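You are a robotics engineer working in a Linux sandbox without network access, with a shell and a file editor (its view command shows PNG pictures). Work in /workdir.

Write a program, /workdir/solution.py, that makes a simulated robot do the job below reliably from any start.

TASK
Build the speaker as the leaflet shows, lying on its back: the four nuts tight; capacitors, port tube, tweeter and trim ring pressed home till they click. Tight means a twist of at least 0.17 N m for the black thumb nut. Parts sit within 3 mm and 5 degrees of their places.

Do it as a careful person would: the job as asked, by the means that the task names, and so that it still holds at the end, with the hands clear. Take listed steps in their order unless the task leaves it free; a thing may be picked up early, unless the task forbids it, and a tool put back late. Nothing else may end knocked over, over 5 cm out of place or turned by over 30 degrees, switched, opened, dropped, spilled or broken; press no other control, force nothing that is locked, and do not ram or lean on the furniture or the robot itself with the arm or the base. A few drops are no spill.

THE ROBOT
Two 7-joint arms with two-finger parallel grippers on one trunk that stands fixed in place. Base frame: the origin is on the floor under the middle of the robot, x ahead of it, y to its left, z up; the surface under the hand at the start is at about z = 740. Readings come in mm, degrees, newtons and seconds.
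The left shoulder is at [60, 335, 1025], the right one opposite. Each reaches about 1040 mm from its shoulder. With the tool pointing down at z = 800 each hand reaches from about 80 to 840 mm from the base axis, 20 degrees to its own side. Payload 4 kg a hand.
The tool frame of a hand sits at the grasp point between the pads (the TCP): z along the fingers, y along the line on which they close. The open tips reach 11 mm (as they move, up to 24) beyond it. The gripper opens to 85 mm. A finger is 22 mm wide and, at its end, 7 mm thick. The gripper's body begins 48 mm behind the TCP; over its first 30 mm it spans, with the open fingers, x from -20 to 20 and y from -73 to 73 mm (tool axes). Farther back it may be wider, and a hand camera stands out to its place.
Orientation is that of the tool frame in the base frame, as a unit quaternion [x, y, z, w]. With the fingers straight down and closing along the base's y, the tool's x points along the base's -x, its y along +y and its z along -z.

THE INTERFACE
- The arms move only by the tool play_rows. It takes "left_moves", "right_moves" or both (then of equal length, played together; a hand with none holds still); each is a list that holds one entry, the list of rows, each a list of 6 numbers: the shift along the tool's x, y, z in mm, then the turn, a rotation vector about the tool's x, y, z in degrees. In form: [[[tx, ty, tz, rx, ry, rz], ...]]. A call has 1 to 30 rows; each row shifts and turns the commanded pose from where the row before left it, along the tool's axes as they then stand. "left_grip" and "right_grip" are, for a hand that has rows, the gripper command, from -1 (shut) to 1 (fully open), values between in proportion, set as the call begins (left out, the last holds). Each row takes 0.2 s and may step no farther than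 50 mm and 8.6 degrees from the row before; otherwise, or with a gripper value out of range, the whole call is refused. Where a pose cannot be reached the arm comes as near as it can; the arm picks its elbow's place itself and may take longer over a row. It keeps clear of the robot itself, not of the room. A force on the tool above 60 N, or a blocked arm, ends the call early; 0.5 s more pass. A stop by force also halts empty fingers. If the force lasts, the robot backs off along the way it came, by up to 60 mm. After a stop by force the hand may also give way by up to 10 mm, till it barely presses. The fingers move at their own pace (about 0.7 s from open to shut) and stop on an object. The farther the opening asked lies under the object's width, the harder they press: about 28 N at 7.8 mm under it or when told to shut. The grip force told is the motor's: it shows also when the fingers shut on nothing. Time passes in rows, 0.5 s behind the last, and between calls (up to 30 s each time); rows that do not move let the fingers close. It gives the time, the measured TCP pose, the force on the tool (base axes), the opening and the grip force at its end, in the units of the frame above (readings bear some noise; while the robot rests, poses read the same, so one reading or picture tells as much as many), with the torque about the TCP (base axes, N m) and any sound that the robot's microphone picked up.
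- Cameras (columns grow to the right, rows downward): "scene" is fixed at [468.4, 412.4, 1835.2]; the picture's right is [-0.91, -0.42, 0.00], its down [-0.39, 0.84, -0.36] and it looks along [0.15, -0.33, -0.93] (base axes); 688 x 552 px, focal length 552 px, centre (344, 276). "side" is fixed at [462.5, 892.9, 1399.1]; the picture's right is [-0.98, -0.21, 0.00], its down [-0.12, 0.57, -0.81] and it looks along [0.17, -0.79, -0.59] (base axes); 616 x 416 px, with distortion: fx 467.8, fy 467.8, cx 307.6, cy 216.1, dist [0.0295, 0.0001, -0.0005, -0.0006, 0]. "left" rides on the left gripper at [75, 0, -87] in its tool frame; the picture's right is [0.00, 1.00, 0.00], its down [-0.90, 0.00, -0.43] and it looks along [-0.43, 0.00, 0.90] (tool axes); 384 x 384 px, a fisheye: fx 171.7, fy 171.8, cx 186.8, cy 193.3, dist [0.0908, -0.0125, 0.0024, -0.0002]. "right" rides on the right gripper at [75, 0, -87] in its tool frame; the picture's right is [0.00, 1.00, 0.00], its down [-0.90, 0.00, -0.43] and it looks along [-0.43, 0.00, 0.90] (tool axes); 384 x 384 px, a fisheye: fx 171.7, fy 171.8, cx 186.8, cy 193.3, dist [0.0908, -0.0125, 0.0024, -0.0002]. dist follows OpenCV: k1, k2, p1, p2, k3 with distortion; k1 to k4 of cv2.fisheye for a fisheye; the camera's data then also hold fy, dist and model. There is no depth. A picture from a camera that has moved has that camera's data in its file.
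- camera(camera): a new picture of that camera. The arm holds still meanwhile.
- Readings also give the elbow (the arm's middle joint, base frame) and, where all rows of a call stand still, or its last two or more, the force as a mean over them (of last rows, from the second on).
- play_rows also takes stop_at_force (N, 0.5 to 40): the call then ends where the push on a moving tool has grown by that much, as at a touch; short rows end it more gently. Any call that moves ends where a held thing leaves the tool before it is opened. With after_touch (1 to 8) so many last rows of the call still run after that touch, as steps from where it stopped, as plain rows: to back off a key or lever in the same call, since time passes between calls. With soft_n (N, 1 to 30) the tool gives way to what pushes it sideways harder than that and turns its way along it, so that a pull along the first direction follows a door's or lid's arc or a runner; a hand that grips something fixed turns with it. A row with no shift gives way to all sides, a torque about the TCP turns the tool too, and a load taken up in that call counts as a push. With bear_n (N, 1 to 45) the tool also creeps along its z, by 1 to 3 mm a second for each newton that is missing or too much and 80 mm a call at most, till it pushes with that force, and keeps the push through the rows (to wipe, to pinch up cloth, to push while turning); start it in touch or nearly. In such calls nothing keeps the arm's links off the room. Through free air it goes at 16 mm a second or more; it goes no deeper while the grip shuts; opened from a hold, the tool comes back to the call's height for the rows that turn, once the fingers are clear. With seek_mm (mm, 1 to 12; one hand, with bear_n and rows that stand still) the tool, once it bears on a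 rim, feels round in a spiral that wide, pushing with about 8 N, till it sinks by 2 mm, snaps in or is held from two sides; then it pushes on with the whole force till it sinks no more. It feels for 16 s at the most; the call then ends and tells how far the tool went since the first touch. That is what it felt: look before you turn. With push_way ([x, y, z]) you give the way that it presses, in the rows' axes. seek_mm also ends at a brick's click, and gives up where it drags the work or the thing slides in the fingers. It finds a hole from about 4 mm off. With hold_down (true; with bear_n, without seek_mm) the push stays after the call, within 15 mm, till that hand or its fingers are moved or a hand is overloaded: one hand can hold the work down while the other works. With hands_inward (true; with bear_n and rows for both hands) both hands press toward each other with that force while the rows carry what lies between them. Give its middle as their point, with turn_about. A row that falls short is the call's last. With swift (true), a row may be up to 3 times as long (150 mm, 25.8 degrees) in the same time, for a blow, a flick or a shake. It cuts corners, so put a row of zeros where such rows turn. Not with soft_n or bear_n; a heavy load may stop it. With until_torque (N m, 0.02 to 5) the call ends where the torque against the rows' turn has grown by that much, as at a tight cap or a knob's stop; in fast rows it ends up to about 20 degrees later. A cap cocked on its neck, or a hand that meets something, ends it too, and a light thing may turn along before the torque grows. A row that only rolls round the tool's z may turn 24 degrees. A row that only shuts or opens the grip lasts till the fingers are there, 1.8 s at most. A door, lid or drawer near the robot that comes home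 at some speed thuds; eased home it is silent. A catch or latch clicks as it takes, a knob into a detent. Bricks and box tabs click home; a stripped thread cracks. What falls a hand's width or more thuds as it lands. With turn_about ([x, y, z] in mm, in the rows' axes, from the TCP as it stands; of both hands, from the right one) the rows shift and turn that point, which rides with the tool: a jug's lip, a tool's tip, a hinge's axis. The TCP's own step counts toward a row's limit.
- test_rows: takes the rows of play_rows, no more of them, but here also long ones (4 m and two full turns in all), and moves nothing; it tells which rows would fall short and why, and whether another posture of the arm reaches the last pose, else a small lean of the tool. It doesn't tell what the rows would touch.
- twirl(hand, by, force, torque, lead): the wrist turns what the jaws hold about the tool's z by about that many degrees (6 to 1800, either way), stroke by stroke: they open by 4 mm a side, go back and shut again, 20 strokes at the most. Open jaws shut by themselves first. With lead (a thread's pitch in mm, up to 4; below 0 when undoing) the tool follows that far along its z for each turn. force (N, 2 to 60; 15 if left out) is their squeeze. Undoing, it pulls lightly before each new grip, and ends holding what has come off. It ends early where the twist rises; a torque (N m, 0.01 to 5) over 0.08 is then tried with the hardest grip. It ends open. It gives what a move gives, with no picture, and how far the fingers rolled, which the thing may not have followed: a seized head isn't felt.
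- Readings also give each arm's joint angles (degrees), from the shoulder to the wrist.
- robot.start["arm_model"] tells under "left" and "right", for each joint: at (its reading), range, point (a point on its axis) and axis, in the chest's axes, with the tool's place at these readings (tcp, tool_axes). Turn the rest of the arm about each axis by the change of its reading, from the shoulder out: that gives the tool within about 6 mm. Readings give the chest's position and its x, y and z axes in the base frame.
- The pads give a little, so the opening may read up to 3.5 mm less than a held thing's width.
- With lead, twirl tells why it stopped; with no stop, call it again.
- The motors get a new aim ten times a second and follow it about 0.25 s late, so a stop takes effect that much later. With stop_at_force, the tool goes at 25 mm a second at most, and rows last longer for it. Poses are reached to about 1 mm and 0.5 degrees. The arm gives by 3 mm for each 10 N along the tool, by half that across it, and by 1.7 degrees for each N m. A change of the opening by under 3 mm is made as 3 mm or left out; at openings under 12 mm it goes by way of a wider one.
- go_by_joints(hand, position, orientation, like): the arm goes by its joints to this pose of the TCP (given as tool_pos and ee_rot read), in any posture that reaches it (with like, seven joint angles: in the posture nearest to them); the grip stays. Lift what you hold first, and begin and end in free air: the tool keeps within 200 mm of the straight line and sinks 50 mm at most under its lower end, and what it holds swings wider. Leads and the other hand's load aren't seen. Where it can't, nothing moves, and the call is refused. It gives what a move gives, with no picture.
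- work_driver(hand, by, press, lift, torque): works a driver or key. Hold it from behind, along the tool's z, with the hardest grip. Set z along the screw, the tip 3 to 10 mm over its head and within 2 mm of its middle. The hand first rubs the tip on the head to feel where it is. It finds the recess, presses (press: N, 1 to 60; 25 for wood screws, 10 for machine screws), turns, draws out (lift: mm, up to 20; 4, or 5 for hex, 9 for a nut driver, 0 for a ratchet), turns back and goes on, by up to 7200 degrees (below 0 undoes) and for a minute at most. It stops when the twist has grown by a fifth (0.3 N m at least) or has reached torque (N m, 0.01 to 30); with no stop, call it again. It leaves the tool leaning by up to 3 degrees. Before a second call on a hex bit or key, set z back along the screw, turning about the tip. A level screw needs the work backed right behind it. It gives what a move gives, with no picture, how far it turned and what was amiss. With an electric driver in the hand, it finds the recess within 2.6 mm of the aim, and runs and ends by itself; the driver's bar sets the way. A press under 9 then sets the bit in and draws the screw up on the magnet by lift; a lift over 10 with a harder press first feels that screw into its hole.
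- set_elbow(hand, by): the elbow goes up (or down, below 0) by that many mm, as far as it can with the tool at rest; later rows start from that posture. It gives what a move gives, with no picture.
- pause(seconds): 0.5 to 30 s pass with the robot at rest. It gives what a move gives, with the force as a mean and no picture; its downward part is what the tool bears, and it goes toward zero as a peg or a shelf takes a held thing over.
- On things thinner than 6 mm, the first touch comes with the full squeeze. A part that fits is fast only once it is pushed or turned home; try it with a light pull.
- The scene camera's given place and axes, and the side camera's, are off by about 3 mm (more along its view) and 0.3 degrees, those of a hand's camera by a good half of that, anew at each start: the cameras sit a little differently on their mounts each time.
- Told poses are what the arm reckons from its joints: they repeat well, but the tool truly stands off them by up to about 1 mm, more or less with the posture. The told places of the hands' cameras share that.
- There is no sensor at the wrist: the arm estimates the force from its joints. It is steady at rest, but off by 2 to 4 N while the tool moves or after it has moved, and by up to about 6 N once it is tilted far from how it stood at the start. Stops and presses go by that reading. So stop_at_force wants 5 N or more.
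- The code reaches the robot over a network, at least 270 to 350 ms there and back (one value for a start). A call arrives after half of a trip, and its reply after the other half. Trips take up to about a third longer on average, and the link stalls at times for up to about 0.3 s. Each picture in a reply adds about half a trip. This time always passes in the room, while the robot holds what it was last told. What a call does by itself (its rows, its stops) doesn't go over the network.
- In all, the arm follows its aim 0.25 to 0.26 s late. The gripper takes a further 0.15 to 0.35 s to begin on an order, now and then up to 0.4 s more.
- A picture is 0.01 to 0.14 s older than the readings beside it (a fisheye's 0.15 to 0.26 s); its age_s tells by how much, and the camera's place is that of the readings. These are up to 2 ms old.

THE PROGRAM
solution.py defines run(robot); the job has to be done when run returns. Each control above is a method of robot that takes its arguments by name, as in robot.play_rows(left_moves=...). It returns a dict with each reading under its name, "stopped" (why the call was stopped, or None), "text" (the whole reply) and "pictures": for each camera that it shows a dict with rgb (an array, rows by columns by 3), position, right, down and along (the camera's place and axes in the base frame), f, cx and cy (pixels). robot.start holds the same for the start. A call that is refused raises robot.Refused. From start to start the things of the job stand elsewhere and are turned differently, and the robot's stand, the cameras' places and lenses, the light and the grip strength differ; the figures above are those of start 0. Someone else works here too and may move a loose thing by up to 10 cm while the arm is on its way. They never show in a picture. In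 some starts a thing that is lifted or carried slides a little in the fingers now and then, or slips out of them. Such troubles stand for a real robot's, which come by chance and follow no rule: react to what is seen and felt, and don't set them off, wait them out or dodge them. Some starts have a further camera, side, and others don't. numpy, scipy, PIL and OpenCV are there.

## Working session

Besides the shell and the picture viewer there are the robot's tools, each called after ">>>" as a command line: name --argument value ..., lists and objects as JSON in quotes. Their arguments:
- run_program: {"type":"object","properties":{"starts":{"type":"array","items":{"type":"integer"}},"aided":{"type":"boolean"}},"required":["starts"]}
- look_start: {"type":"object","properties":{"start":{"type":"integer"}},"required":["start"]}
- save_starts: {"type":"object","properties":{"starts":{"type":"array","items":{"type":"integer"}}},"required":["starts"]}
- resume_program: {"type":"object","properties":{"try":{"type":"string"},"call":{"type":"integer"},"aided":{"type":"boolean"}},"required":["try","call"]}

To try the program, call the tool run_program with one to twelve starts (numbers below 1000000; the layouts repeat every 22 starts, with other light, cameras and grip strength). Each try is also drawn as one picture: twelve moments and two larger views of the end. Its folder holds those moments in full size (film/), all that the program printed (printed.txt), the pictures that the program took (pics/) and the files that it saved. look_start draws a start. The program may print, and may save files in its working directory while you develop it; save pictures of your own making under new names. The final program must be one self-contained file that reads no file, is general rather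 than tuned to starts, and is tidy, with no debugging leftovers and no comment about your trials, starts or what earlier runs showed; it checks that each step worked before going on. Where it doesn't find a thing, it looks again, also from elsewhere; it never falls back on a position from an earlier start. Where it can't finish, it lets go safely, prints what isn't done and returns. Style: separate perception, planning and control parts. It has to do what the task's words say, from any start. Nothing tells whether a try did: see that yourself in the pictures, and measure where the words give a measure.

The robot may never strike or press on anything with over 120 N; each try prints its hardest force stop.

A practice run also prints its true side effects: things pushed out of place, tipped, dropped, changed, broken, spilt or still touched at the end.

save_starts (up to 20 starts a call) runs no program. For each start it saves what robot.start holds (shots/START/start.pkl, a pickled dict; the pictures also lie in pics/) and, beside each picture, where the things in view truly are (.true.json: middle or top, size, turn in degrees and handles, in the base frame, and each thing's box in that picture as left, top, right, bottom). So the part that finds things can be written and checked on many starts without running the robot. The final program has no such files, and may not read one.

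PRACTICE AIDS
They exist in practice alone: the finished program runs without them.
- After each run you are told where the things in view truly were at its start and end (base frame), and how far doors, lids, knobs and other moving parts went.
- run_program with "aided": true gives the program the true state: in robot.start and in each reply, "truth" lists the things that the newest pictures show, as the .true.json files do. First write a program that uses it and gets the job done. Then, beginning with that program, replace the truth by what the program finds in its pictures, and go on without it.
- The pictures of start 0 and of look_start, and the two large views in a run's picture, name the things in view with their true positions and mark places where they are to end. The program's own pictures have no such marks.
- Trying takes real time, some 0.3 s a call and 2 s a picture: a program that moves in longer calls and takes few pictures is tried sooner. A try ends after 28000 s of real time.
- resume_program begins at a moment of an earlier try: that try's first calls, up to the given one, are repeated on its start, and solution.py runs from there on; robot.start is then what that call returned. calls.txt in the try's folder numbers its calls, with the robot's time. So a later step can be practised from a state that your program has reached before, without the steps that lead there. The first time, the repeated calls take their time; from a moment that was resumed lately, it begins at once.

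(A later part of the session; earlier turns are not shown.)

```bash
cd /workdir; cat src/2_perception.py
```

```text
# ======================================================================================
# Perception
# ======================================================================================

PAINTS = {'table': (190, 158, 110), 'wood': (190, 153, 104), 'brown': (128, 94, 74), 'grey': (168, 168, 159),
          'green': (44, 100, 61), 'black': (57, 54, 50), 'foam': (100, 99, 97), 'yellow': (175, 138, 42),
          'orange': (205, 115, 52), 'copper': (140, 80, 48), 'white': (235, 230, 206), 'metal': (185, 180, 160),
          'shadow': (35, 30, 28)}
SIDE_TONE = np.array([-0.55, 0.15, 0.3])
LOOK_ALIKES = (('black', 'foam', 'shadow'), ('wood', 'table'))
PAINT_INDEX = {name: k for k, name in enumerate(PAINTS)}
OPPONENTS = np.array([[1 / 3, 1 / 3, 1 / 3], [2, -2, 0], [0.9, 0.9, -1.8]], np.float32)
DARK_LEVEL = 15
FAINT_STEP = 0.14
FEW_EDGES = 15
CONTACT_SHADOW = 0.3
SEEN, PLAIN, FOUND = 0.36, 0.5, 0.78
FAINT, LIKELY, CERTAIN, UNMISTAKABLE = 0.1, 0.45, 0.8, 1.05
CLEARLY_BETTER = 0.22
WORK_AREA = ((480, 990), (-560, 620))
SEARCH_AREA = ((480, 970), (-690, 750))


def tone(rgb):
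    """Log brightness, redness and yellowness; light and colour cast only add a constant to them."""
    return np.log(np.asarray(rgb, np.float32) + DARK_LEVEL) @ OPPONENTS.T


TONES = tone(list(PAINTS.values()))


def sample(image, pixels, how=cv2.INTER_LINEAR):
    pixels = np.asarray(pixels, np.float32)
    if pixels.ndim == 2:
        return sample(image, pixels[None], how)[0]
    return cv2.remap(image, pixels[..., 0], pixels[..., 1], how)


class View:
    """A picture from a hand's fisheye camera."""

    def __init__(self, picture, tool, opening, mount):
        self.rgb = np.asarray(picture['rgb'], np.float32)
        self.focal = np.array([picture['f'], picture['fy']])
        self.centre = np.array([picture['cx'], picture['cy']])
        self.bend = np.r_[picture['dist'][::-1], 1]
        self.told = np.eye(4)
        self.told[:3] = np.transpose([picture[key] for key in ('right', 'down', 'along', 'position')])
        self.tool, self.opening = tool, opening
        self.tones = tone(cv2.GaussianBlur(self.rgb, (0, 0), 0.7))
        self.steps = [cv2.Sobel(self.tones, -1, *order, scale=0.4) for order in ((1, 0), (0, 1))]
        self.odds = None
        self.set_mount(mount)

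    def set_mount(self, mount):
        """Takes the camera's offset from its told place, and masks out the hand and the lens's rim."""
        self.pose = self.told @ mount
        self.eye = self.pose[:3, 3]
        free = np.zeros(self.rgb.shape[:2], np.uint8)
        cv2.circle(free, tuple(int(c) for c in self.centre), int(1.2 * self.focal[0]), 1, -1)
        for points in hand_blocks(self.opening):
            cv2.fillConvexPoly(free, cv2.convexHull(self.project(apply(self.tool, points)).round().astype(np.int32)), 0)
        self.free = cv2.erode(free, np.ones((5, 5)), borderValue=0).astype(np.float32)

    def project(self, points):
        local = (points - self.eye) @ self.pose[:3, :3]
        radius = np.hypot(local[..., 0], local[..., 1]) + 1e-9
        angle = np.minimum(np.arctan2(radius, local[..., 2]), 1.8)
        return local[..., :2] * (angle * np.polyval(self.bend, angle ** 2) / radius)[..., None] * self.focal + self.centre

    def likeness(self, paint):
        """For each pixel, how much it looks like the paint, judged against the table's own colour."""
        if self.odds is None:
            pixels = self.project(table_grid(WORK_AREA, 12, TABLE))
            seen = sample(self.tones, pixels)[sample(self.free, pixels) > 0.9]
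            table = np.median(seen, axis=0)
            for _ in range(3):
                table = np.average(seen, axis=0, weights=np.exp(-20 * length(seen - table) ** 2) + 1e-9)
            off = (self.tones - table + TONES[0])[:, :, None] - TONES
            self.odds = sum(weight * (1 + length((off - shade * SIDE_TONE) / (0.6, 0.35, 0.4)) ** 2) ** -4
                            for shade, weight in ((0, 1), (1, 0.5))).astype(np.float32)
        alike = next((group for group in LOOK_ALIKES if paint in group), (paint,))
        return self.odds[..., [PAINT_INDEX[p] for p in alike]].sum(-1) / self.odds.sum(-1)

    def calm(self, scene):
        """For each pixel, 0 if the scene has an edge there, else 1."""
        flat = (np.indices(self.rgb.shape[1::-1]).T - self.centre) / self.focal
        angles = np.linspace(0, 1.8, 200)
        angle = np.interp(length(flat), angles * np.polyval(self.bend, angles ** 2), angles)[..., None]
        rays = np.concatenate([unit(flat) * np.sin(angle), np.cos(angle)], -1) @ self.pose[:3, :3].T
        tones = cast(scene, self.eye, rays.reshape(-1, 3))[1].reshape(rays.shape)
        return (length(cv2.morphologyEx(tones, cv2.MORPH_GRADIENT, np.ones((5, 5)))) < 0.2).astype(np.float32)


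def table_grid(area, step, z):
    x, y = np.meshgrid(np.arange(*area[0], step), np.arange(*area[1], step), indexing='ij')
    return np.stack([x, y, np.full(x.shape, z)], -1)


def cast(things, eye, rays):
    """What each ray meets first: its distance and the tone that it should have there."""
    depth = (TABLE - eye[2]) / np.minimum(rays[:, 2], -1e-3)
    tones = np.tile(TONES[0], (len(rays), 1))
    for thing in things:
        to_middle = thing.middle - eye
        near = np.flatnonzero(to_middle @ to_middle - (rays @ to_middle) ** 2 < thing.shape.size ** 2 + 1)
        if not len(near):
            continue
        back = inv(thing.pose)
        local_eye, local_rays, up = apply(back, eye), rays[near] @ back[:3, :3].T, back[:3, 2]
        for solid in thing.shape.solids:
            distance, face = solid.hit(local_eye, local_rays)
            first = distance < depth[near]
            distance, face = distance[first], face[first]
            lit = abs(up[[2, 0, 0, 1]][face]) * (face != 1)
            if solid.round:
                outward = unit((local_eye + distance[:, None] * local_rays[first])[:, :2] - solid.at)
                lit = np.where(face == 2, np.maximum(outward @ up[:2], 0), lit)
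            paints = np.where(face == 1, PAINT_INDEX[solid.bore or solid.paint], PAINT_INDEX[solid.paint])
            depth[near[first]] = distance
            tones[near[first]] = TONES[paints] + np.outer(1 - lit, SIDE_TONE) * (solid.paint != 'black')
    return depth, tones


class Relief:
    """How high things stand over each spot of the table, widened by a margin."""
    STEP = 4
    AREA = ((380, 1080), (-700, 760))

    def __init__(self, things, margin):
        grid = table_grid(self.AREA, self.STEP, TABLE)
        eye = np.array([700, 0, 1e5])
        rays = unit(grid - eye).reshape(-1, 3)
        tops = (eye[2] + cast(things, eye, rays)[0] * rays[:, 2]).reshape(grid.shape[:2])
        width = 2 * int(np.ceil(margin / self.STEP)) + 1
        self.tops = cv2.dilate(tops, cv2.getStructuringElement(cv2.MORPH_ELLIPSE, (width, width)))

    def under(self, points):
        cells = ((points[..., :2] - [a[0] for a in self.AREA]) / self.STEP).round().astype(int)
        cells = np.clip(cells, 0, np.array(self.tops.shape) - 1)
        return self.tops[cells[..., 0], cells[..., 1]]


class Outline:
    """The edges of a thing that a view should show, with the change of tone expected across each."""
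    PROBES = np.arange(-1.75, 1.8, 0.5)

    def __init__(self, thing, view, scene):
        pose, eye, self.view = thing.pose, view.eye, view
        scene = [thing] + [t for t in scene if t is not thing]
        edges = np.vstack([s.edges(apply(inv(pose), eye)) for s in thing.shape.solids if s.exact])
        points, along = apply(pose, edges[:, :3]), edges[:, 3:] @ pose[:3, :3].T
        shown = cast(scene, eye, unit(points - eye))[0] > length(points - eye) - 0.3
        shown &= sample(view.free, view.project(points)) > 0.9
        points, along = points[shown], along[shown]
        pixels, reach = view.project(points), length(points - eye)
        across = unit(np.cross(points - eye, along))
        extents = (view.project(points + 0.01 * along) - pixels) / 0.01
        normals = unit(extents)[:, ::-1] * (1, -1)
        gain = ((view.project(points + 0.05 * across) - pixels) * normals).sum(1, keepdims=True) / 0.05
        normals, gain = normals * np.sign(gain), abs(gain) + 1e-6
        probes = points + self.PROBES[:, None, None] * across / gain
        depth, tones = cast(scene, eye, unit(probes - eye).reshape(-1, 3))
        steps = np.diff(tones.reshape(probes.shape), axis=0)
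        places = self.PROBES[1:, None] - 0.25
        blend = np.exp(-0.5 * (places / 1.3) ** 2)
        contrast = (steps * blend[..., None]).sum(0)
        shares = np.maximum((steps * unit(contrast)).sum(-1), 0) * blend
        keep = (shares[len(shares) // 2] > np.maximum(0.05, 0.35 * shares.sum(0)))
        keep &= depth.reshape(probes.shape[:2])[2:-2].min(0) > 0.9 * reach
        pull = (shares * places).sum(0) / (shares.sum(0) + 1e-9)
        self.points, self.pixels = points[keep], (pixels + pull[:, None] * normals)[keep]
        self.normals, self.gain, self.contrast = normals[keep], (across * gain)[keep], unit(contrast)[keep]
        self.weights = np.minimum(length(extents) / 2, 1)[keep]
        self.doubt = np.interp(length(contrast), [0.2, 0.7, 1.1], [0.9, 0.4, 0.2])[keep]

    def __len__(self):
        return len(self.points)

    def strength(self, steps):
        """How much of the changes of tone (..., edge, 3) is of the expected sort."""
        return np.maximum((steps * self.contrast).sum(-1), self.doubt * length(steps))

    def support(self, pixels):
        """How well the picture bears out each edge (0 to 1) if it lies at these pixels."""
        right, down = (sample(step, pixels) for step in self.view.steps)
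        steps = right * self.normals[:, :1] + down * self.normals[:, 1:]
        return self.strength(steps) ** 2 / ((right ** 2 + down ** 2).sum(-1) + FAINT_STEP ** 2)

    def offsets(self, span):
        """For each edge, how many pixels along its normal the picture has it, and a weight for that."""
        along = np.arange(-span - 1.5, span + 1.51, 0.25)
        lines = sample(self.view.rgb, self.pixels + along[:, None, None] * self.normals, cv2.INTER_CUBIC)
        lines = cv2.sepFilter2D(lines, -1, np.ones(1), cv2.getGaussianKernel(13, 2.2))
        steps = 6 * (lines[2:] - lines[:-2]) / (lines.mean(0) + DARK_LEVEL) @ OPPONENTS.T
        strength, along = self.strength(steps), along[2:-2]
        before, here, after = strength[:-2], strength[1:-1], strength[2:]
        merit = ((here >= before) & (here > after)) * np.sqrt(here) * np.exp(-0.7 * (along[:, None] / span) ** 2)
        best = merit.argmax(0), np.arange(len(self))
        a, b, c = before[best], here[best], after[best]
        between = np.clip(0.5 * (a - c) / (a - 2 * b + c - 1e-9), -1, 1)
        clear = (merit[best] > 0) * b ** 2 / (b ** 2 + (2 * FAINT_STEP) ** 2)
        return along[best[0]] + 0.25 * between, self.weights * clear

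    def slopes(self, pivot):
        """Pixels that each edge moves along its normal per unit of a twist about the pivot."""
        return np.c_[self.gain, np.radians(np.cross(self.points - pivot, self.gain))]


def outlines(thing, views, scene):
    return [o for o in (Outline(thing, view, scene) for view in views) if len(o) >= 4]


def match(thing, views, scene):
    """How well the pictures show the thing at its pose, from 0 to 1."""
    seen = outlines(thing, views, scene)
    return sum(o.support(o.pixels) @ o.weights for o in seen) / (sum(o.weights.sum() for o in seen) + 1)


def exactness(thing, views, scene):
    """Like match, but it counts only edges that lie just where they should."""
    seen = outlines(thing, views, scene)
    borne = sum(weights @ np.exp(-offsets ** 2) for offsets, weights in (o.offsets(2) for o in seen))
    return borne / (sum(o.weights.sum() for o in seen) + FEW_EDGES)


def resemblance(thing, views, scene):
    """How well the thing accounts for what the pictures show beyond the rest of the scene: a correlation."""
    scores = []
    for view in views:
        sight = thing.middle - view.eye
        pixel = max(length(sight) / view.focal[0], thing.shape.size / 35)
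        steps = np.arange(-1, 1, 1 / (thing.shape.size / pixel + 6)) * (thing.shape.size + 6 * pixel)
        across = unit(np.cross(sight, view.pose[:3, 0]))
        points = thing.middle + steps[:, None, None] * across + steps[:, None] * unit(np.cross(sight, across))
        rays, pixels = unit(points - view.eye).reshape(-1, 3), view.project(points)
        (far, bare), (near, full) = cast(scene, view.eye, rays), cast(scene + [thing], view.eye, rays)
        full[:, 0] -= CONTACT_SHADOW * (near == far) * np.exp(-thing.distance(view.eye + far[:, None] * rays) / 3)
        bare, full = (cv2.GaussianBlur(tones.reshape(points.shape), (0, 0), 1) for tones in (bare, full))
        own = (near < far).reshape(points.shape[:2]).astype(np.uint8)
        patch = (cv2.dilate(own, np.ones((11, 11))) > 0) & (sample(view.free, pixels) > 0.9)
        if own[patch].sum() > 30:
            a, b = (d[patch] - d[patch].mean(0) for d in (full - bare, sample(view.tones, pixels) - bare))
            scores.append((unit(a.ravel()) @ unit(b.ravel()), own[patch].sum()))
    scores = np.reshape(scores, (-1, 2))
    return scores[:, 0] @ scores[:, 1] / (scores[:, 1].sum() + 30)


def sweep(thing, views, scene, twists, pivot):
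    """Moves the thing by that one of the twists which the pictures bear out best."""
    turns = Rotation.from_rotvec(twists[:, 3:], degrees=True).as_matrix()
    total = -1e-3 * length(twists)
    for outline in outlines(thing, views, scene):
        moved = (outline.points - pivot) @ turns.transpose(0, 2, 1) + pivot + twists[:, None, :3]
        pixels = outline.view.project(moved)
        total += (outline.support(pixels) * sample(outline.view.free, pixels)) @ outline.weights
    thing.pose = twisted(thing.pose, twists[total.argmax()], pivot)


def robust_step(slopes, offsets, weights, so_far, span):
    """A least-squares step that ignores stray edges; each unknown has a prior of unit spread."""
    step = np.zeros(len(so_far))
    for scale in np.geomspace(span, max(0.3, span / 6), 8):
        trust = 10 * weights / (1 + ((offsets - slopes @ step) / scale) ** 2) ** 2
        step = np.linalg.solve((slopes.T * trust) @ slopes + np.eye(len(step)), slopes.T @ (trust * offsets) - so_far)
    return step


def refine(thing, views, scene, freedom, pivot=None, spans=(2.5, 1.5, 1.2)):
    """Fits the pose to the pictures. The rows of freedom are the twists by which it may well be off."""
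    pivot = thing.middle if pivot is None else pivot
    start, amounts = thing.pose, np.zeros(len(freedom))
    for span in spans:
        seen = outlines(thing, views, scene)
        if not seen:
            break
        slopes = np.vstack([o.slopes(pivot) for o in seen]) @ freedom.T
        offsets, weights = np.hstack([o.offsets(span) for o in seen])
        amounts += robust_step(slopes, offsets, weights, amounts, span)
        thing.pose = twisted(start, amounts @ freedom, pivot)
    return match(thing, views, scene)


def leeway(flat, rise=0.0, tilt=0.0, spin=0.0):
    return np.diag([flat, flat, rise, tilt, tilt, spin])


def looks_round(thing):
    return thing.shape.repeats == 0 and abs(thing.pose[2, 2]) > 0.98


def track(thing, views, scene, within, rise=0.0, tilt=0.0):
    """Finds a thing that lies within so many mm of its pose; gives the match."""
    steps = np.linspace(-within, within, 2 * int(min(within, 8)) + 1)
    swing = 0 if looks_round(thing) else np.degrees(within / max(thing.shape.radius, 30))
    spins = np.linspace(-swing, swing, 7 if swing else 1)
    sweep(thing, views, scene, np.array([(x, y, 0, 0, 0, a) for x, y, a in product(steps, steps, spins)]), thing.middle)
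    return refine(thing, views, scene, leeway(3, rise, tilt, swing))


def settle_way_round(thing, views, scene):
    """Turns a nearly symmetrical thing end for end if the pictures show it better so."""
    fits = []
    for pose in (thing.pose, thing.pose @ turn(z=180)):
        thing.pose = pose
        fits.append((track(thing, views, scene, 2), thing.pose))
    thing.pose = max(fits, key=lambda fit: fit[0])[1]


def calibrate_mount(cabinet, views, scene):
    """The offset of a camera from its told place, from pictures of the cabinet at several rolls of the hand."""
    spread, freedom = np.array([2, 2, 2.5, 0.2, 0.2, 0.2]), leeway(5, spin=3)
    start, pivot, amounts = cabinet.pose, cabinet.middle, np.zeros(12)
    for span in (9, 7, 5, 3, 2, 1.5, 1.2):
        seen = outlines(cabinet, views, scene)
        of_mount = np.vstack([-o.slopes(o.view.eye) @ np.kron(np.eye(2), o.view.pose[:3, :3]) for o in seen])
        slopes = np.c_[of_mount * spread, np.vstack([o.slopes(pivot) for o in seen]) @ freedom.T]
        amounts += robust_step(slopes, *np.hstack([o.offsets(span) for o in seen]), amounts, span)
        cabinet.pose = twisted(start, amounts[6:] @ freedom, pivot)
        mount = twisted(np.eye(4), amounts[:6] * spread, np.zeros(3))
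        for view in views:
            view.set_mount(mount)
    return mount


def grain(image, floor):
    """Edges as complex numbers: twice their direction as the angle, their clearness as the size."""
    x, y = (cv2.Sobel(image, -1, *order, scale=0.4).reshape(*image.shape[:2], -1) for order in ((0, 1), (1, 0)))
    return ((x + 1j * y) ** 2).sum(-1) / ((x * x + y * y).sum(-1) + floor ** 2)


def top_view(kind, grid, views, scene):
    """How much the points of a grid have the colour of a kind of thing, and the edges there, over all views."""
    colour, edges, cover = 0, 0, 0.3
    for view in views:
        pixels, sights = view.project(grid), grid[1::3, 1::3] - view.eye
        depth = cast(scene, view.eye, unit(sights).reshape(-1, 3))[0].reshape(sights.shape[:2])
        shown = cv2.resize((depth > length(sights) - 1).astype(np.float32), grid.shape[1::-1])
        weight = cv2.erode(sample(view.free, pixels), np.ones((3, 3))) * shown * unit(view.eye - grid)[..., 2] ** 2
        likeness, telling = sample(view.likeness(SHAPES[kind].paint), pixels), 1
        if kind == 'brace':  # It has the table's colour, so its edges have that on both sides.
            telling = cv2.erode(likeness, np.ones((3, 3)))
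        if kind == 'dowel':  # It is told mainly by edges that nothing else accounts for.
            likeness, telling = likeness / 4, sample(view.calm(scene), pixels)
        colour = colour + weight * likeness
        edges = edges + weight * telling * grain(sample(view.tones, pixels), FAINT_STEP)
        cover = cover + weight
    return colour / cover, edges / cover


def propose(kind, attitude, views, scene, area, ground):
    """Where a thing may lie that way up on the ground (a height for each point), as (score, thing), best first."""
    shape = SHAPES[kind]
    rest = shape.resting(attitude)
    upright = abs(rest[2, 2]) > 0.9
    level = apply(rest, [0, 0, shape.level if upright else shape.height / 2])[2]
    step = float(np.clip(shape.size / 25, 1.5, 4))
    grid = table_grid(area, step, 0.0)
    grid[..., 2] = ground(grid) + level
    half = int(shape.size / step) + 5
    padded = [fft.next_fast_len(n + 2 * half) for n in grid.shape[:2]]

    def spectrum(image):
        return fft.fft2(image.astype(np.complex64), padded)

    colour, edges = map(spectrum, top_view(kind, grid, views, scene))
    patch = table_grid([(-half * step, (half + 0.5) * step)] * 2, step, level)
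    sweep_to = 1 if upright and not shape.repeats else 360 / max(shape.repeats, 1)
    best, spin = np.full(grid.shape[:2], -1.0, np.float32), np.zeros(grid.shape[:2])
    for angle in np.arange(0, sweep_to, np.degrees(2 * step / shape.size)):
        local = apply(inv(turn(z=angle) @ rest), patch)
        inside = np.any([s.distance(local) < 0 for s in shape.solids if s.paint == shape.paint], 0).astype(np.float32)
        around = (cv2.dilate(inside, np.ones((7, 7))) - inside) * (shape.paint != 'wood')
        rim = grain(cv2.GaussianBlur(inside, (0, 0), 0.6), 2.0)
        answer = edges * spectrum(rim / abs(rim).sum()).conj()
        answer += colour * spectrum(inside / inside.sum() - around / max(around.sum(), 1)).conj()
        score = np.roll(fft.ifft2(answer).real, (half, half), (0, 1))[:len(best), :best.shape[1]]
        spin[score > best], best = angle, np.maximum(best, score)
    peaks = np.argwhere(best >= cv2.dilate(best, np.ones((7, 7))))
    peaks = peaks[np.argsort(-best[tuple(peaks.T)])[:60]]
    return [(best[i, j], Thing(kind, shift(*grid[i, j] - level * UP) @ turn(z=spin[i, j]) @ rest)) for i, j in peaks]


def shortlist(scored, views, scene, count, depth=3):
    """Fits the best-scored things to the pictures, but for those that lie deeper than that in others: (merit, thing)."""
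    found = []
    for score, thing in scored:
        if len(found) < count and not thing.clashes(scene + [t for _, t in found], depth):
            found.append((track(thing, views, scene, 3) + score / 2, thing))
    return sorted(found, key=lambda f: -f[0])


def detect(kind, views, scene, count, foot=TABLE):
    """The likeliest upright things of a kind that are not in the scene yet, as (merit, thing), best first."""
    return shortlist(propose(kind, np.eye(4), views, scene, WORK_AREA, lambda _: foot), views, scene, count + 3)[:count]


def around(spot, within):
    return [(centre - within, centre + within) for centre in spot[:2]]


def search(kind, views, scene, area, grounds):
    """Where a thing may lie in any of its rests, on the table or on something, as (merit, thing), best first."""
    found = []
    for rest, ground in product(SHAPES[kind].rests, grounds):
        scored = propose(kind, rest, views, scene, area, ground)
        scored.sort(key=lambda f: -f[0] - resemblance(f[1], views, scene))
        fitted = shortlist(scored, views, scene, 6, SHAPES[kind].size / 4)
        found += [(merit + resemblance(thing, views, scene), thing) for merit, thing in fitted]
    return sorted(found, key=lambda f: -f[0])


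def misfit(thing, scene):
    """What speaks against a pose: that the thing would float, or lie in the table or in other things."""
    near = [t for t in scene if length(t.middle - thing.middle) < t.shape.size + thing.shape.size]
    over_table = thing.points[:, 2].min() - TABLE
    sunk, afloat = max([-over_table, *map(thing.overlap, near)]), min([over_table, *map(thing.gap_to, near)])
    return (max(sunk - 2, 0) + np.clip(afloat - 4, 0, 4)) / 30


def guesses(thing, views, scene, area):
    """The few places where a lost thing most likely is, as (merit, thing), best first."""
    grounds = [lambda _: TABLE] + [Relief(scene, margin).under for margin in (0, min(0.6 * thing.shape.size, 20))]
    found, kept = search(thing.kind, views, scene, area, grounds), []
    fallen = Thing(thing.kind, shift(z=grounds[-1](thing.points).mean() - thing.points[:, 2].min()) @ thing.pose)
    for hunch in [propped(fallen, views[:3], scene)] + [Thing(thing.kind, pose) for pose in thing.haunts]:
        found.append((1.5 * track(hunch, views, scene, 3) + resemblance(hunch, views, scene), hunch))
    found = [(merit - length(t.middle - thing.middle) / 800 - 0.3 * thing.misses_at(t.middle) - misfit(t, scene), t)
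             for merit, t in found]
    for merit, guess in sorted(found, key=lambda f: -f[0]):
        if all(length((guess.middle - other.middle)[:2]) > guess.shape.size for _, other in kept):
            kept.append((merit, guess))
            if len(kept) < 4: print('  guess', round(merit, 2), guess.middle.round(), round(guess.tilt))  # DEV
    return kept[:3]


def propped(thing, views, scene):
    """The thing at the pose that fits best if it need not lie level, but may lean on something.

    Poses are drawn at random, ever more closely round those that resemble the pictures most."""
    dice, tried = np.random.default_rng(0), []
    mean, spread = np.zeros(6), np.repeat([thing.shape.size / 5 + 2, np.clip(1000 / thing.shape.size, 15, 30)], 3)
    near = [t for t in scene if length(t.middle - thing.middle) < t.shape.size + thing.shape.size + 60]
    for _ in range(8):
        for twist in dice.normal(mean, spread, (40, 6)):
            moved = Thing(thing.kind, twisted(thing.pose, twist, thing.middle))
            tried.append((resemblance(moved, views, near) - misfit(moved, near) / 3, twist, moved))
        _, twists, things = zip(*sorted(tried, key=lambda f: -f[0])[:6])
        mean, spread = np.mean(twists, 0), 0.3 * spread + 0.7 * np.std(twists, 0)
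    refine(things[0], views, scene, leeway(3, 3, 5, 5), spans=(4, 2.5, 1.5, 1.2))
    return things[0]


def examine(guess, haunts, views, scene):
    """How a thing lies near a guessed place, by close views from all sides: (merit, thing)."""
    def rated(thing):
        return exactness(thing, views, scene) + resemblance(thing, views, scene) / 2 - misfit(thing, scene), thing

    foot = guess.points[:, 2].min()
    area = around(guess.middle, guess.shape.size + 25)
    things = [guess] + [thing for _, thing in search(guess.kind, views, scene, area, (lambda _: TABLE, lambda _: foot))[:6]]
    things += [Thing(t.kind, twisted(t.pose, np.array([0, 0, 0, 0, 0, 180]), t.middle)) for t in things if not looks_round(t)]
    things += [Thing(guess.kind, pose) for pose in haunts if length((pose - guess.pose)[:2, 3]) < 40]
    for thing in things:
        track(thing, views, scene, 4)
    level = sorted(map(rated, things), key=lambda f: -f[0])
    if not FAINT < level[0][0] < UNMISTAKABLE:
        return level[0]
    each_rest = {thing.rest: thing for merit, thing in level[::-1] if thing is guess or merit > level[0][0] - 0.15}
    leaning = max((rated(propped(thing, views, scene)) for thing in each_rest.values()), key=lambda f: f[0])
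    print('  examine', *['%.2f %s t%d |' % (m, t.middle.round(), t.tilt) for m, t in [level[0], *map(rated, each_rest.values()), leaning]])  # DEV
    return leaning if leaning[0] > level[0][0] + 0.07 else level[0]


def track_load(part, view, scene, tool, opening):
    """Finds how a held part sits in the fingers, where it may have slid or swung."""
    x, y, z, none = *tool[:3, :3].T, np.zeros(3)
    pivot = apply(tool, [0, 0, fingertip(opening) - 6])
    freedom = np.array([np.r_[0.4 * x, none], np.r_[0.3 * y, none], np.r_[0.6 * UP, none],
                        np.r_[none, 0.7 * y], np.r_[none, 0.5 * x], np.r_[none, UP * bool(part.shape.repeats)]])
    before = part.pose
    if refine(part, [view], scene, freedom, pivot) < SEEN:
        part.pose = before
    steady, merit = part.pose, exactness(part, [view], scene)
    print('  load', part.kind, round(merit, 2), (part.pose - before)[:3, 3].round(1))  # DEV
    part.pose = before
    slips = product(range(-4, 15), range(-9, 10), np.arange(-35, 35.1, 2.5))
    sweep(part, [view], scene, np.array([np.r_[out * x + down * z, swing * y] for down, out, swing in slips]), pivot)
    refine(part, [view], scene, 2 * freedom, pivot)
    if exactness(part, [view], scene) < merit + CLEARLY_BETTER:
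        part.pose = steady
    else: print('  slid', part.kind, round(merit, 2), round(exactness(part, [view], scene), 2), (part.pose - before)[:3, 3].round(1), turn_of(part.pose @ inv(before)).round(1))  # DEV


class Bench:
    """The things on the table, as far as they have been found."""

    def __init__(self):
        self.things, self.fitted = [], []

    def first(self, kind):
        return next(t for t in self.things if t.kind == kind)

    def without(self, *things):
        return [t for t in self.things if t not in things]

    @property
    def work(self):
        """The part of the speaker that shows best from above."""
        cabinet = self.first('cabinet')
        return next((t for t in self.things if t.kind == 'baffle' and t.host is cabinet), cabinet)

    def move_work(self, pose):
        """Puts the whole speaker so that its topmost part has this pose."""
        cabinet = self.first('cabinet')
        cabinet.pose = pose @ inv(self.work.pose) @ cabinet.pose

    def track_work(self, view):
        """Updates the speaker's pose; False if the picture does not show it near there."""
        work, cabinet = self.work, self.first('cabinet')
        cabinet.pose = shift(*cabinet.pose[:2, 3], TABLE) @ turn(z=azimuth(cabinet.pose[:, 0]))
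        before = work.pose
        seen = track(work, [view], self.things, 6, 0.6, 0.1) > SEEN
        found, work.pose = work.pose, before
        if seen:
            self.move_work(found)
        return seen

    def take_stock(self, views):
        """Adds the parts of the kit that the views show; gives the kinds that are still missing."""
        missing = []
        for kind, count in KIT:
            count -= sum(t.kind == kind for t in self.things)
            if not count:
                continue
            foot = TABLE + STAND_HEIGHT * (kind == 'baffle')
            found = [t for merit, t in detect(kind, views, self.things, count, foot) if merit > FOUND]
            self.things += found
            missing += [kind] * (count - len(found))
            if found and kind == 'baffle':
                self.things.append(Thing('stand', found[0].pose @ shift(z=-STAND_HEIGHT)))
            if found and kind == 'holder':
                self.things += [Thing('dowel', shift(*place), found[0]) for place in HOLDER_PLACES]
        return missing
```

```bash
cd /workdir; cat src/1_model.py; cat dev/build.sh; cat dev/x_drop.py
```

```text
"""Builds the kit speaker with two arms.

The file has five parts: the shapes of the kit and of the hand, perception (fitting those shapes
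to the hand cameras' pictures), planning (grasps, reach and clearance), control (arm motions) and
the job itself. Lengths are in mm, angles in degrees, and poses are 4 x 4 matrices in the base frame.
"""
from dataclasses import dataclass, replace
from functools import cached_property, lru_cache
from itertools import islice, product

import cv2
import numpy as np
from scipy import fft
from scipy.spatial.transform import Rotation

# ======================================================================================
# Shapes
# ======================================================================================

TABLE = 740.0
UP = np.array([0.0, 0.0, 1.0])
SIGNS = (-1, 1)


def shift(x=0.0, y=0.0, z=0.0):
    pose = np.eye(4)
    pose[:3, 3] = x, y, z
    return pose


def turn(x=0.0, y=0.0, z=0.0):
    pose = np.eye(4)
    pose[:3, :3] = Rotation.from_rotvec([x, y, z], degrees=True).as_matrix()
    return pose


def turn_of(pose):
    return Rotation.from_matrix(pose[:3, :3]).as_rotvec(degrees=True)


def inv(pose):
    return np.linalg.inv(pose)


def apply(pose, points):
    return np.asarray(points) @ pose[:3, :3].T + pose[:3, 3]


def twisted(pose, twist, pivot):
    """The pose after a shift (twist[:3]) and a turn (twist[3:]) about the pivot."""
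    return shift(*(pivot + twist[:3])) @ turn(*twist[3:]) @ shift(*-pivot) @ pose


def length(vectors):
    return np.linalg.norm(vectors, axis=-1)


def unit(vectors):
    return vectors / (length(vectors)[..., None] + 1e-12)


def wrap(angle):
    return (angle + 180) % 360 - 180


def azimuth(vector):
    return np.degrees(np.arctan2(vector[1], vector[0]))


def angle_between(a, b):
    return np.degrees(np.arccos(np.clip(unit(a) @ unit(b), -1, 1)))


@dataclass(frozen=True)
class Solid:
    """An upright cylinder (size: radius) or box (size: half sides), with round holes (x, y, r)."""
    paint: str
    z: tuple
    size: object
    at: tuple = (0, 0)
    holes: tuple = ()
    bore: str = None
    exact: bool = True

    @property
    def round(self):
        return np.isscalar(self.size)

    def distance(self, points):
        """Signed distance of points from the surface."""
        flat = points[..., :2] - self.at
        if self.round:
            side = length(flat) - self.size
        else:
            over = abs(flat) - self.size
            side = length(np.maximum(over, 0)) + np.minimum(over.max(-1), 0)
        for x, y, r in self.holes:
            side = np.maximum(side, r - length(points[..., :2] - (x, y)))
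        cap = np.maximum(self.z[0] - points[..., 2], points[..., 2] - self.z[1])
        return np.hypot(np.maximum(side, 0), np.maximum(cap, 0)) + np.minimum(np.maximum(side, cap), 0)

    def hit(self, eye, rays):
        """Where rays from the eye meet it: distance and face (0 end, 1 bore, 2 and 3 sides)."""
        def slab(axis, low, high):
            a, b = (low - eye[axis]) / rays[:, axis], (high - eye[axis]) / rays[:, axis]
            return np.minimum(a, b), np.maximum(a, b)

        def tube(x, y, r):
            start = eye[:2] - (x, y)
            a, b = rays[:, 0] ** 2 + rays[:, 1] ** 2, rays[:, :2] @ start
            gap = b * b - a * (start @ start - r * r)
            root = np.where(gap > 0, np.sqrt(abs(gap)), -1e9)
            return (-b - root) / a, (-b + root) / a

        rays = np.where(abs(rays) < 1e-9, 1e-9, rays)
        near, far = slab(2, *self.z)
        face = np.zeros(len(rays), int)
        if self.round:
            sides = [tube(*self.at, self.size)]
        else:
            sides = [slab(k, self.at[k] - self.size[k], self.at[k] + self.size[k]) for k in (0, 1)]
        for k, (enter, leave) in enumerate(sides):
            face[enter > near] = 2 + k
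            near, far = np.maximum(near, enter), np.minimum(far, leave)
        for hole in self.holes:
            enter, leave = tube(*hole)
            within = (enter <= near) & (near <= leave)
            near, face = np.where(within, leave, near), np.where(within, 1, face)
        return np.where((near < far) & (near > 0), near, np.inf), face

    def edges(self, eye):
        """Short pieces (middle, extent) of its rims and of its upright edges as seen from the eye."""
        def circle(x, y, r, z):
            a = np.linspace(0, 2 * np.pi, int(np.clip(2.5 * r, 16, 64)), endpoint=False)
            return np.c_[x + r * np.cos(a), y + r * np.sin(a), z + 0 * a, r * a[1] * np.c_[-np.sin(a), np.cos(a), 0 * a]]

        def line(a, b):
            a, b = np.array(a, float), np.array(b, float)
            count = int(np.clip(length(b - a) / 4, 1, 24))
            share = (np.arange(count)[:, None] + 0.5) / count
            return np.c_[a + share * (b - a), np.tile((b - a) / count, (count, 1))]

        found = [circle(*hole, z) for hole in self.holes for z in self.z]
        if self.round:
            found += [circle(*self.at, self.size, z) for z in self.z]
            away = eye[:2] - self.at
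            spread = np.arccos(min(1, self.size / (length(away) + 1e-9)))
            angles = [np.arctan2(away[1], away[0]) + s * spread for s in SIGNS]
            corners = [self.at + self.size * np.array([np.cos(a), np.sin(a)]) for a in angles]
        else:
            corners = [self.at + np.multiply(s, self.size) for s in ((1, 1), (-1, 1), (-1, -1), (1, -1))]
            found += [line((*corners[k - 1], z), (*corners[k], z)) for k in range(4) for z in self.z]
        if self.z[1] - self.z[0] > 5:
            found += [line((*c, self.z[0]), (*c, self.z[1])) for c in corners]
        return np.vstack(found)


@dataclass(frozen=True)
class Shape:
    paint: str  # of its tell-tale outline,
    level: float  # which lies at this height
    repeats: int  # how often it is the same in a turn; 0 if it is round
    solids: tuple
    falls: tuple = ()  # turns that it may lie in after a fall, the easiest to undo first
    flips: bool = False  # whether it is the same upside down
    brinks: tuple = ()  # tilts from which it falls upright by itself

    @cached_property
    def rests(self):
        return [np.eye(4)] + [turn(*fall) for fall in self.falls]

    @cached_property
    def twins(self):
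        """The moves in its own frame that leave it looking the same."""
        ends = [np.eye(4)] + [shift(z=self.height) @ turn(x=180)] * self.flips
        return [turn(z=angle) @ end for end in ends for angle in range(0, 360, 360 // (self.repeats or 24))]

    @cached_property
    def height(self):
        return max(s.z[1] for s in self.solids)

    @cached_property
    def radius(self):
        return max(length(s.at) + s.size if s.round else length(np.abs(s.at) + s.size) for s in self.solids)

    @cached_property
    def size(self):
        return np.hypot(self.radius, self.height / 2)

    @cached_property
    def points(self):
        return np.vstack([solid.edges(np.array([1e3, 0, 0]))[:, :3] for solid in self.solids])

    def distance(self, points):
        return np.min([s.distance(points) for s in self.solids], axis=0)

    def resting(self, attitude):
        """Its pose when it lies turned that way on the plane z = 0, with its middle over the origin."""
        middle = apply(attitude, [0, 0, self.height / 2])
        return shift(*-middle[:2], -apply(attitude, self.points)[:, 2].min()) @ attitude


def bore(r, x=0, y=0):
    return ((x, y, r),)


STUDS = ((-113, 63), (-113, -63), (113, -63), (113, 63))
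DOWEL_HOLES = ((-75, 72.5), (-75, -72.5), (50, 72.5), (50, -72.5))
SOCKETS = ((8, 22), (8, -22))
POST = (-22, 0)
BRACE_SLOT = 3.0
WOOFER_HOLE, TWEETER_HOLE, PORT_HOLE = (-55, 0), (42, 0), (96, 0)
STAND_HEIGHT = 14
HOLDER_PLACES = tuple((x, 0, 4) for x in (-60, -20, 20, 60))

SHAPES = {
    'cabinet': Shape('brown', 74.5, 1, (
        Solid('wood', (0, 9), (115, 65), exact=False),
        *(Solid('brown', (0, 75), (130, 7.5), (0, 72.5 * s), bore='shadow',
                holes=tuple((x, y, 4.15) for x, y in DOWEL_HOLES if y * s > 0)) for s in SIGNS),
        *(Solid('brown', (0, 75), (7.5, 65), (122.5 * s, 0)) for s in SIGNS),
        *(Solid('wood', (9, 75), (7, 7), (108 * s, 58 * t), exact=False) for s in SIGNS for t in SIGNS),
        *(Solid('wood', (9, 66), (2, 4.5), (BRACE_SLOT + 8.5 * s, 60.5 * t), exact=False) for s in SIGNS for t in SIGNS),
        *(Solid('metal', (75, 95), 3, at, exact=False) for at in STUDS),
        *(Solid('metal', (9, 27), 2.5, (23, 27 * s), exact=False) for s in SIGNS))),
    'baffle': Shape('grey', 11.5, 1, (
        Solid('grey', (0, 12), (130, 80), holes=(
            (*WOOFER_HOLE, 43.7), (*TWEETER_HOLE, 19.3), (*PORT_HOLE, 15.3),
            *((*at, 3.6) for at in STUDS), *((*at, 4.4) for at in DOWEL_HOLES))),)),
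    'stand': Shape('wood', 13.5, 1, (
        Solid('wood', (0, 5), (85, 7), (-15, 0), exact=False),
        *(Solid('wood', (0, STAND_HEIGHT), (5.5, 70), (x, 0), exact=False) for x in (-100, 10, 70)))),
    'board': Shape('green', 1.2, 1, (
        Solid('green', (0, 1.7), (45, 35), holes=((-37, 27, 3.2), (-37, -27, 3.2))),
        *(Solid('black', (1.7, 10), 10.7, at, bore(8.4, *at)) for at in SOCKETS),
        Solid('white', (1.7, 20.3), 3.8, POST),
        Solid('orange', (1.7, 19), (6.5, 10), (36, 0), exact=False)), ((0, 180),), brinks=(-65, 65)),
    'holder': Shape('brown', 13.5, 2, (Solid('brown', (0, 14), (80, 15)),)),
    'woofer': Shape('yellow', 45.5, 0, (
        Solid('black', (0, 30), 29, exact=False), Solid('black', (30, 44), 42, holes=bore(37), exact=False),
        Solid('yellow', (30, 46), 37, exact=False), Solid('black', (44.3, 48.8), 52.3, holes=bore(36)),
        Solid('metal', (41, 67), 11, exact=False)), ((0, 62), (0, 156))),
    'ring': Shape('black', 9, 0, (
        Solid('black', (0, 10.7), 60.1, holes=bore(53)), Solid('black', (3.7, 9.3), 54, holes=bore(45.7)),
        Solid('black', (9.3, 12), 56, holes=bore(50), exact=False))),
    'tweeter': Shape('black', 31, 0, (
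        Solid('table', (0, 23), 18.7, exact=False), Solid('black', (23, 31.6), 25.8),
        Solid('yellow', (31.6, 32.8), 16), Solid('black', (32.8, 39), 11, exact=False)), ((0, 73), (0, 165))),
    'port': Shape('black', 54, 0, (
        Solid('black', (0, 1), 13), Solid('black', (1, 44.6), 14.4), Solid('black', (44.6, 54.4), 19.8)),
        ((0, 83), (0, 180))),
    'pad': Shape('foam', 23, 2, (
        Solid('foam', (0, 25), (35, 15), exact=False), Solid('foam', (1, 24), (37.3, 16.7))),
        ((0, 90), (90, 0)), flips=True),
    'held pad': Shape('foam', 23, 2, (Solid('foam', (1, 24), (37.3, 8.8)),)),
    'coil': Shape('black', 15.5, 0, (
        Solid('black', (0, 1), 16, holes=bore(4.9)), Solid('copper', (1, 15), 15, holes=bore(5), exact=False),
        Solid('black', (15, 16), 15.9, holes=bore(4.9))), ((0, 90),), flips=True),
    'nut': Shape('black', 13, 0, (
        Solid('black', (0, 4.5), 7, holes=bore(3), bore='shadow'),
        Solid('black', (4.5, 14), 12.3, holes=bore(3), bore='shadow')), ((0, 90), (0, 180))),
    'capacitor': Shape('yellow', 16, 0, (
        Solid('yellow', (0, 2.5), 6.5), Solid('yellow', (2.5, 23.9), 8), Solid('metal', (23.9, 24), 6)),
        ((0, 90), (0, 180))),
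    'brace': Shape('wood', 29, 2, (Solid('wood', (0, 29.7), (6, 64)),), ((90, 0), (0, 90)), flips=True),
    'dowel': Shape('wood', 29, 0, (Solid('wood', (0, 30), 3), Solid('wood', (0.8, 29.2), 3.9)), ((0, 90),), flips=True),
}
KIT = (('baffle', 1), ('woofer', 1), ('ring', 1), ('board', 1), ('holder', 1), ('pad', 2), ('tweeter', 1),
       ('port', 1), ('coil', 1), ('nut', 4), ('capacitor', 2), ('brace', 1))


class Thing:
    """A shape at a pose, which is kept relative to its host; its origin is the middle of its underside."""

    def __init__(self, kind, local, host=None):
        self.kind, self.shape = kind, SHAPES[kind]
        self.local, self.host = local, host
        self.haunts = []  # poses at which it is worth looking for if it gets lost
        self.blanks = []  # places where it was thought to be, but was not

    @property
    def pose(self):
        return self.local if self.host is None else self.host.pose @ self.local

    @pose.setter
    def pose(self, pose):
        self.local = pose if self.host is None else inv(self.host.pose) @ pose

    @property
    def middle(self):
        return apply(self.pose, [0, 0, self.shape.height / 2])

    @property
    def points(self):
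        return apply(self.pose, self.shape.points)

    @property
    def tilt(self):
        return angle_between(self.pose[:3, 2], UP)

    @property
    def rest(self):
        """Which of its shape's rests it is nearest to; 0 is upright."""
        ups = [(self.pose @ twin)[2, :3] for twin in self.shape.twins]
        return int(np.argmax([max(up @ rest[2, :3] for up in ups) for rest in self.shape.rests]))

    def lies_at(self, pose, above):
        """Whether it has that pose, but for standing up to so much higher."""
        off = self.pose[:3, 3] - pose[:3, 3]
        turned = min(length(turn_of(inv(pose) @ self.pose @ twin)) for twin in self.shape.twins)
        return length(off[:2]) < 3 and -3 < off[2] < above and turned < 9

    def misses_at(self, spot):
        return sum(length(spot - blank) < 4 for blank in self.blanks)

    def put_at(self, pose):
        """It now lies loose at this pose."""
        self.host = None
        self.local = pose @ self.shape.twins[-1] if self.shape.flips and pose[2, 2] < 0 else pose

    def ride_on(self, host):
        """From now on it moves with the host: another thing, an arm, or None for the table."""
        pose = self.pose
        self.host = host
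        self.pose = pose

    def distance(self, points):
        return self.shape.distance(apply(inv(self.pose), points))

    def gap_to(self, other):
        return min(self.distance(other.points).min(), other.distance(self.points).min())

    def overlap(self, other):
        """How deep the two would lie in each other."""
        if length(self.middle - other.middle) > self.shape.size + other.shape.size:
            return 0.0
        cores = [(t.middle + share * (t.points - t.middle), o) for t, o in ((self, other), (other, self)) for share in (1, 0.6)]
        return -min(o.distance(points[t.distance(points) < 0.5]).min(initial=0)
                    for (points, o), t in zip(cores, (self, self, other, other)))

    def clashes(self, things, depth):
        """Whether it would lie deeper than that in one of the things, or is just one of them over again."""
        return any(self.overlap(other) > depth + 6 * ('pad' in (self.kind, other.kind))
                   or (other.kind == self.kind and length(self.middle - other.middle) < self.shape.size / 2)
                   for other in things)


def fingertip(opening):
    """How far the fingertips reach beyond the TCP."""
    return np.sqrt(57.15 ** 2 - (opening / 2 - 5.7) ** 2) - 32.9


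def hand_blocks(opening):
    """The links of the gripper and its palm, each as a cloud of points in the tool frame."""
    def block(a, b, thick, wide):
        a, b = np.array(a, float), np.array(b, float)
        across = unit(b - a)[::-1] * (thick, -thick)
        steps = np.linspace(0, 1, int(length(b - a) / 6) + 2)
        return np.array([(x, *(a + t * (b - a) + s * across))
                         for x in np.linspace(-wide, wide, 5) for t in steps for s in SIGNS])

    pad, tip = opening / 2, fingertip(opening)
    swing = np.arcsin(36.8 / 57.15) - np.arcsin((pad - 5.7) / 57.15) - 0.12
    knee = (30.6 + 31.7 * np.cos(swing), -84.4 + 31.7 * np.sin(swing))
    finger = [block((pad + 3.5, tip), (pad + 3.5, tip - 38), 3.5, 11),
              block((pad + 6, tip - 14), (pad + 11, tip - 42), 5.5, 8),
              block((pad + 1, tip - 44), (pad + 29, tip - 53), 6, 13.5),
              block((12.7, -78), (pad + 9, tip - 42), 7.5, 19.5),
              block(knee, (pad + 25, tip - 51), 6, 13.5)]
    palm = [block((y, z), (y, -150), 13, wide) for y in (-25, 0, 25) for z, wide in ((-47, 18), (-68, 37))]
    return finger + [points * (1, -1, 1) for points in finger] + palm


#!/bin/bash
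# build.sh final | [FAST=1] build.sh "RESUME expr (try, call, [steps])" [extra file]
cd /workdir; cat src/[1-5]_*.py > solution.py
if [ "$1" != final ]; then cat src/debug.py >> solution.py; echo "RESUME = ${1:-None}; FAST = ${FAST:-0}" >> solution.py; [ -n "$2" ] && cat $2 >> solution.py; else sed -i '/# DEV$/d' solution.py; fi
python3 -c "import ast;ast.parse(open('solution.py').read())"
# forced slips: a part is let fall once, some rows into its first carry to the seat; failed steps are skipped
EXP_STARTS = ()
WHIMS = WHIMS[:6]
_insert, _dropped = Job.insert, []
_rng = np.random.default_rng(START)
def _dropping(job, arm, host, goal):
    part = arm.load
    if part not in _dropped and _rng.uniform() < DROP_P.get(part.kind, 0):
        hover = max(HOLDS[part.kind].entry + 13, TABLE + 90 - (host.pose @ goal)[2, 3])
        path = job.planner.path(arm, shift(z=hover) @ host.pose @ goal @ inv(part.local), round(arm.opening))
        k = min(int(_rng.integers(3, 9)), len(path) - 1)
        arm.follow(path[:k])
        _dropped.append(part); print('DROP', part.kind, part.middle.round())
        arm.unload(None); arm.follow(path[k:k + 3], opening=arm.opening + (5 if part.kind != 'pad' else 20))
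        raise Lost(part)
    _dropped.append(part)
    return _insert(job, arm, host, goal)
Job.insert = _dropping
_locate = Job.locate
def _told(job, thing):
    try: _locate(job, thing)
    finally:
        tr = [t for e in SPY.log[-40:] for t in e[2].get('truth') or [] if thing.kind in t['name']][::-1]
        print('  TRUE', [(t['centre'], t.get('tilt')) for t in sorted(tr, key=lambda t: length(t['centre'] - thing.middle))[:1]])
Job.locate = _told
_step2 = Job.step
def _going_on(job, kind, *a):
    host = job.bench.first(a[0])
    part = (max if kind == 'nut' else min)([t for t in job.bench.things if t.kind == kind and t not in job.bench.fitted], key=lambda t: length(t.middle - host.middle))
    try: _step2(job, kind, *a)
    except Setback as e:
        print('FAILED', kind, e)
        if kind in ('board', 'baffle', 'woofer') or any(arm.load for arm in job.arms): raise
        job.lost = []; job.bench.fitted.append(part); job.recover()
Job.step = _going_on
DROP_P = {"dowel": .4, "pad": .6, "baffle": .8, "woofer": .7}
```

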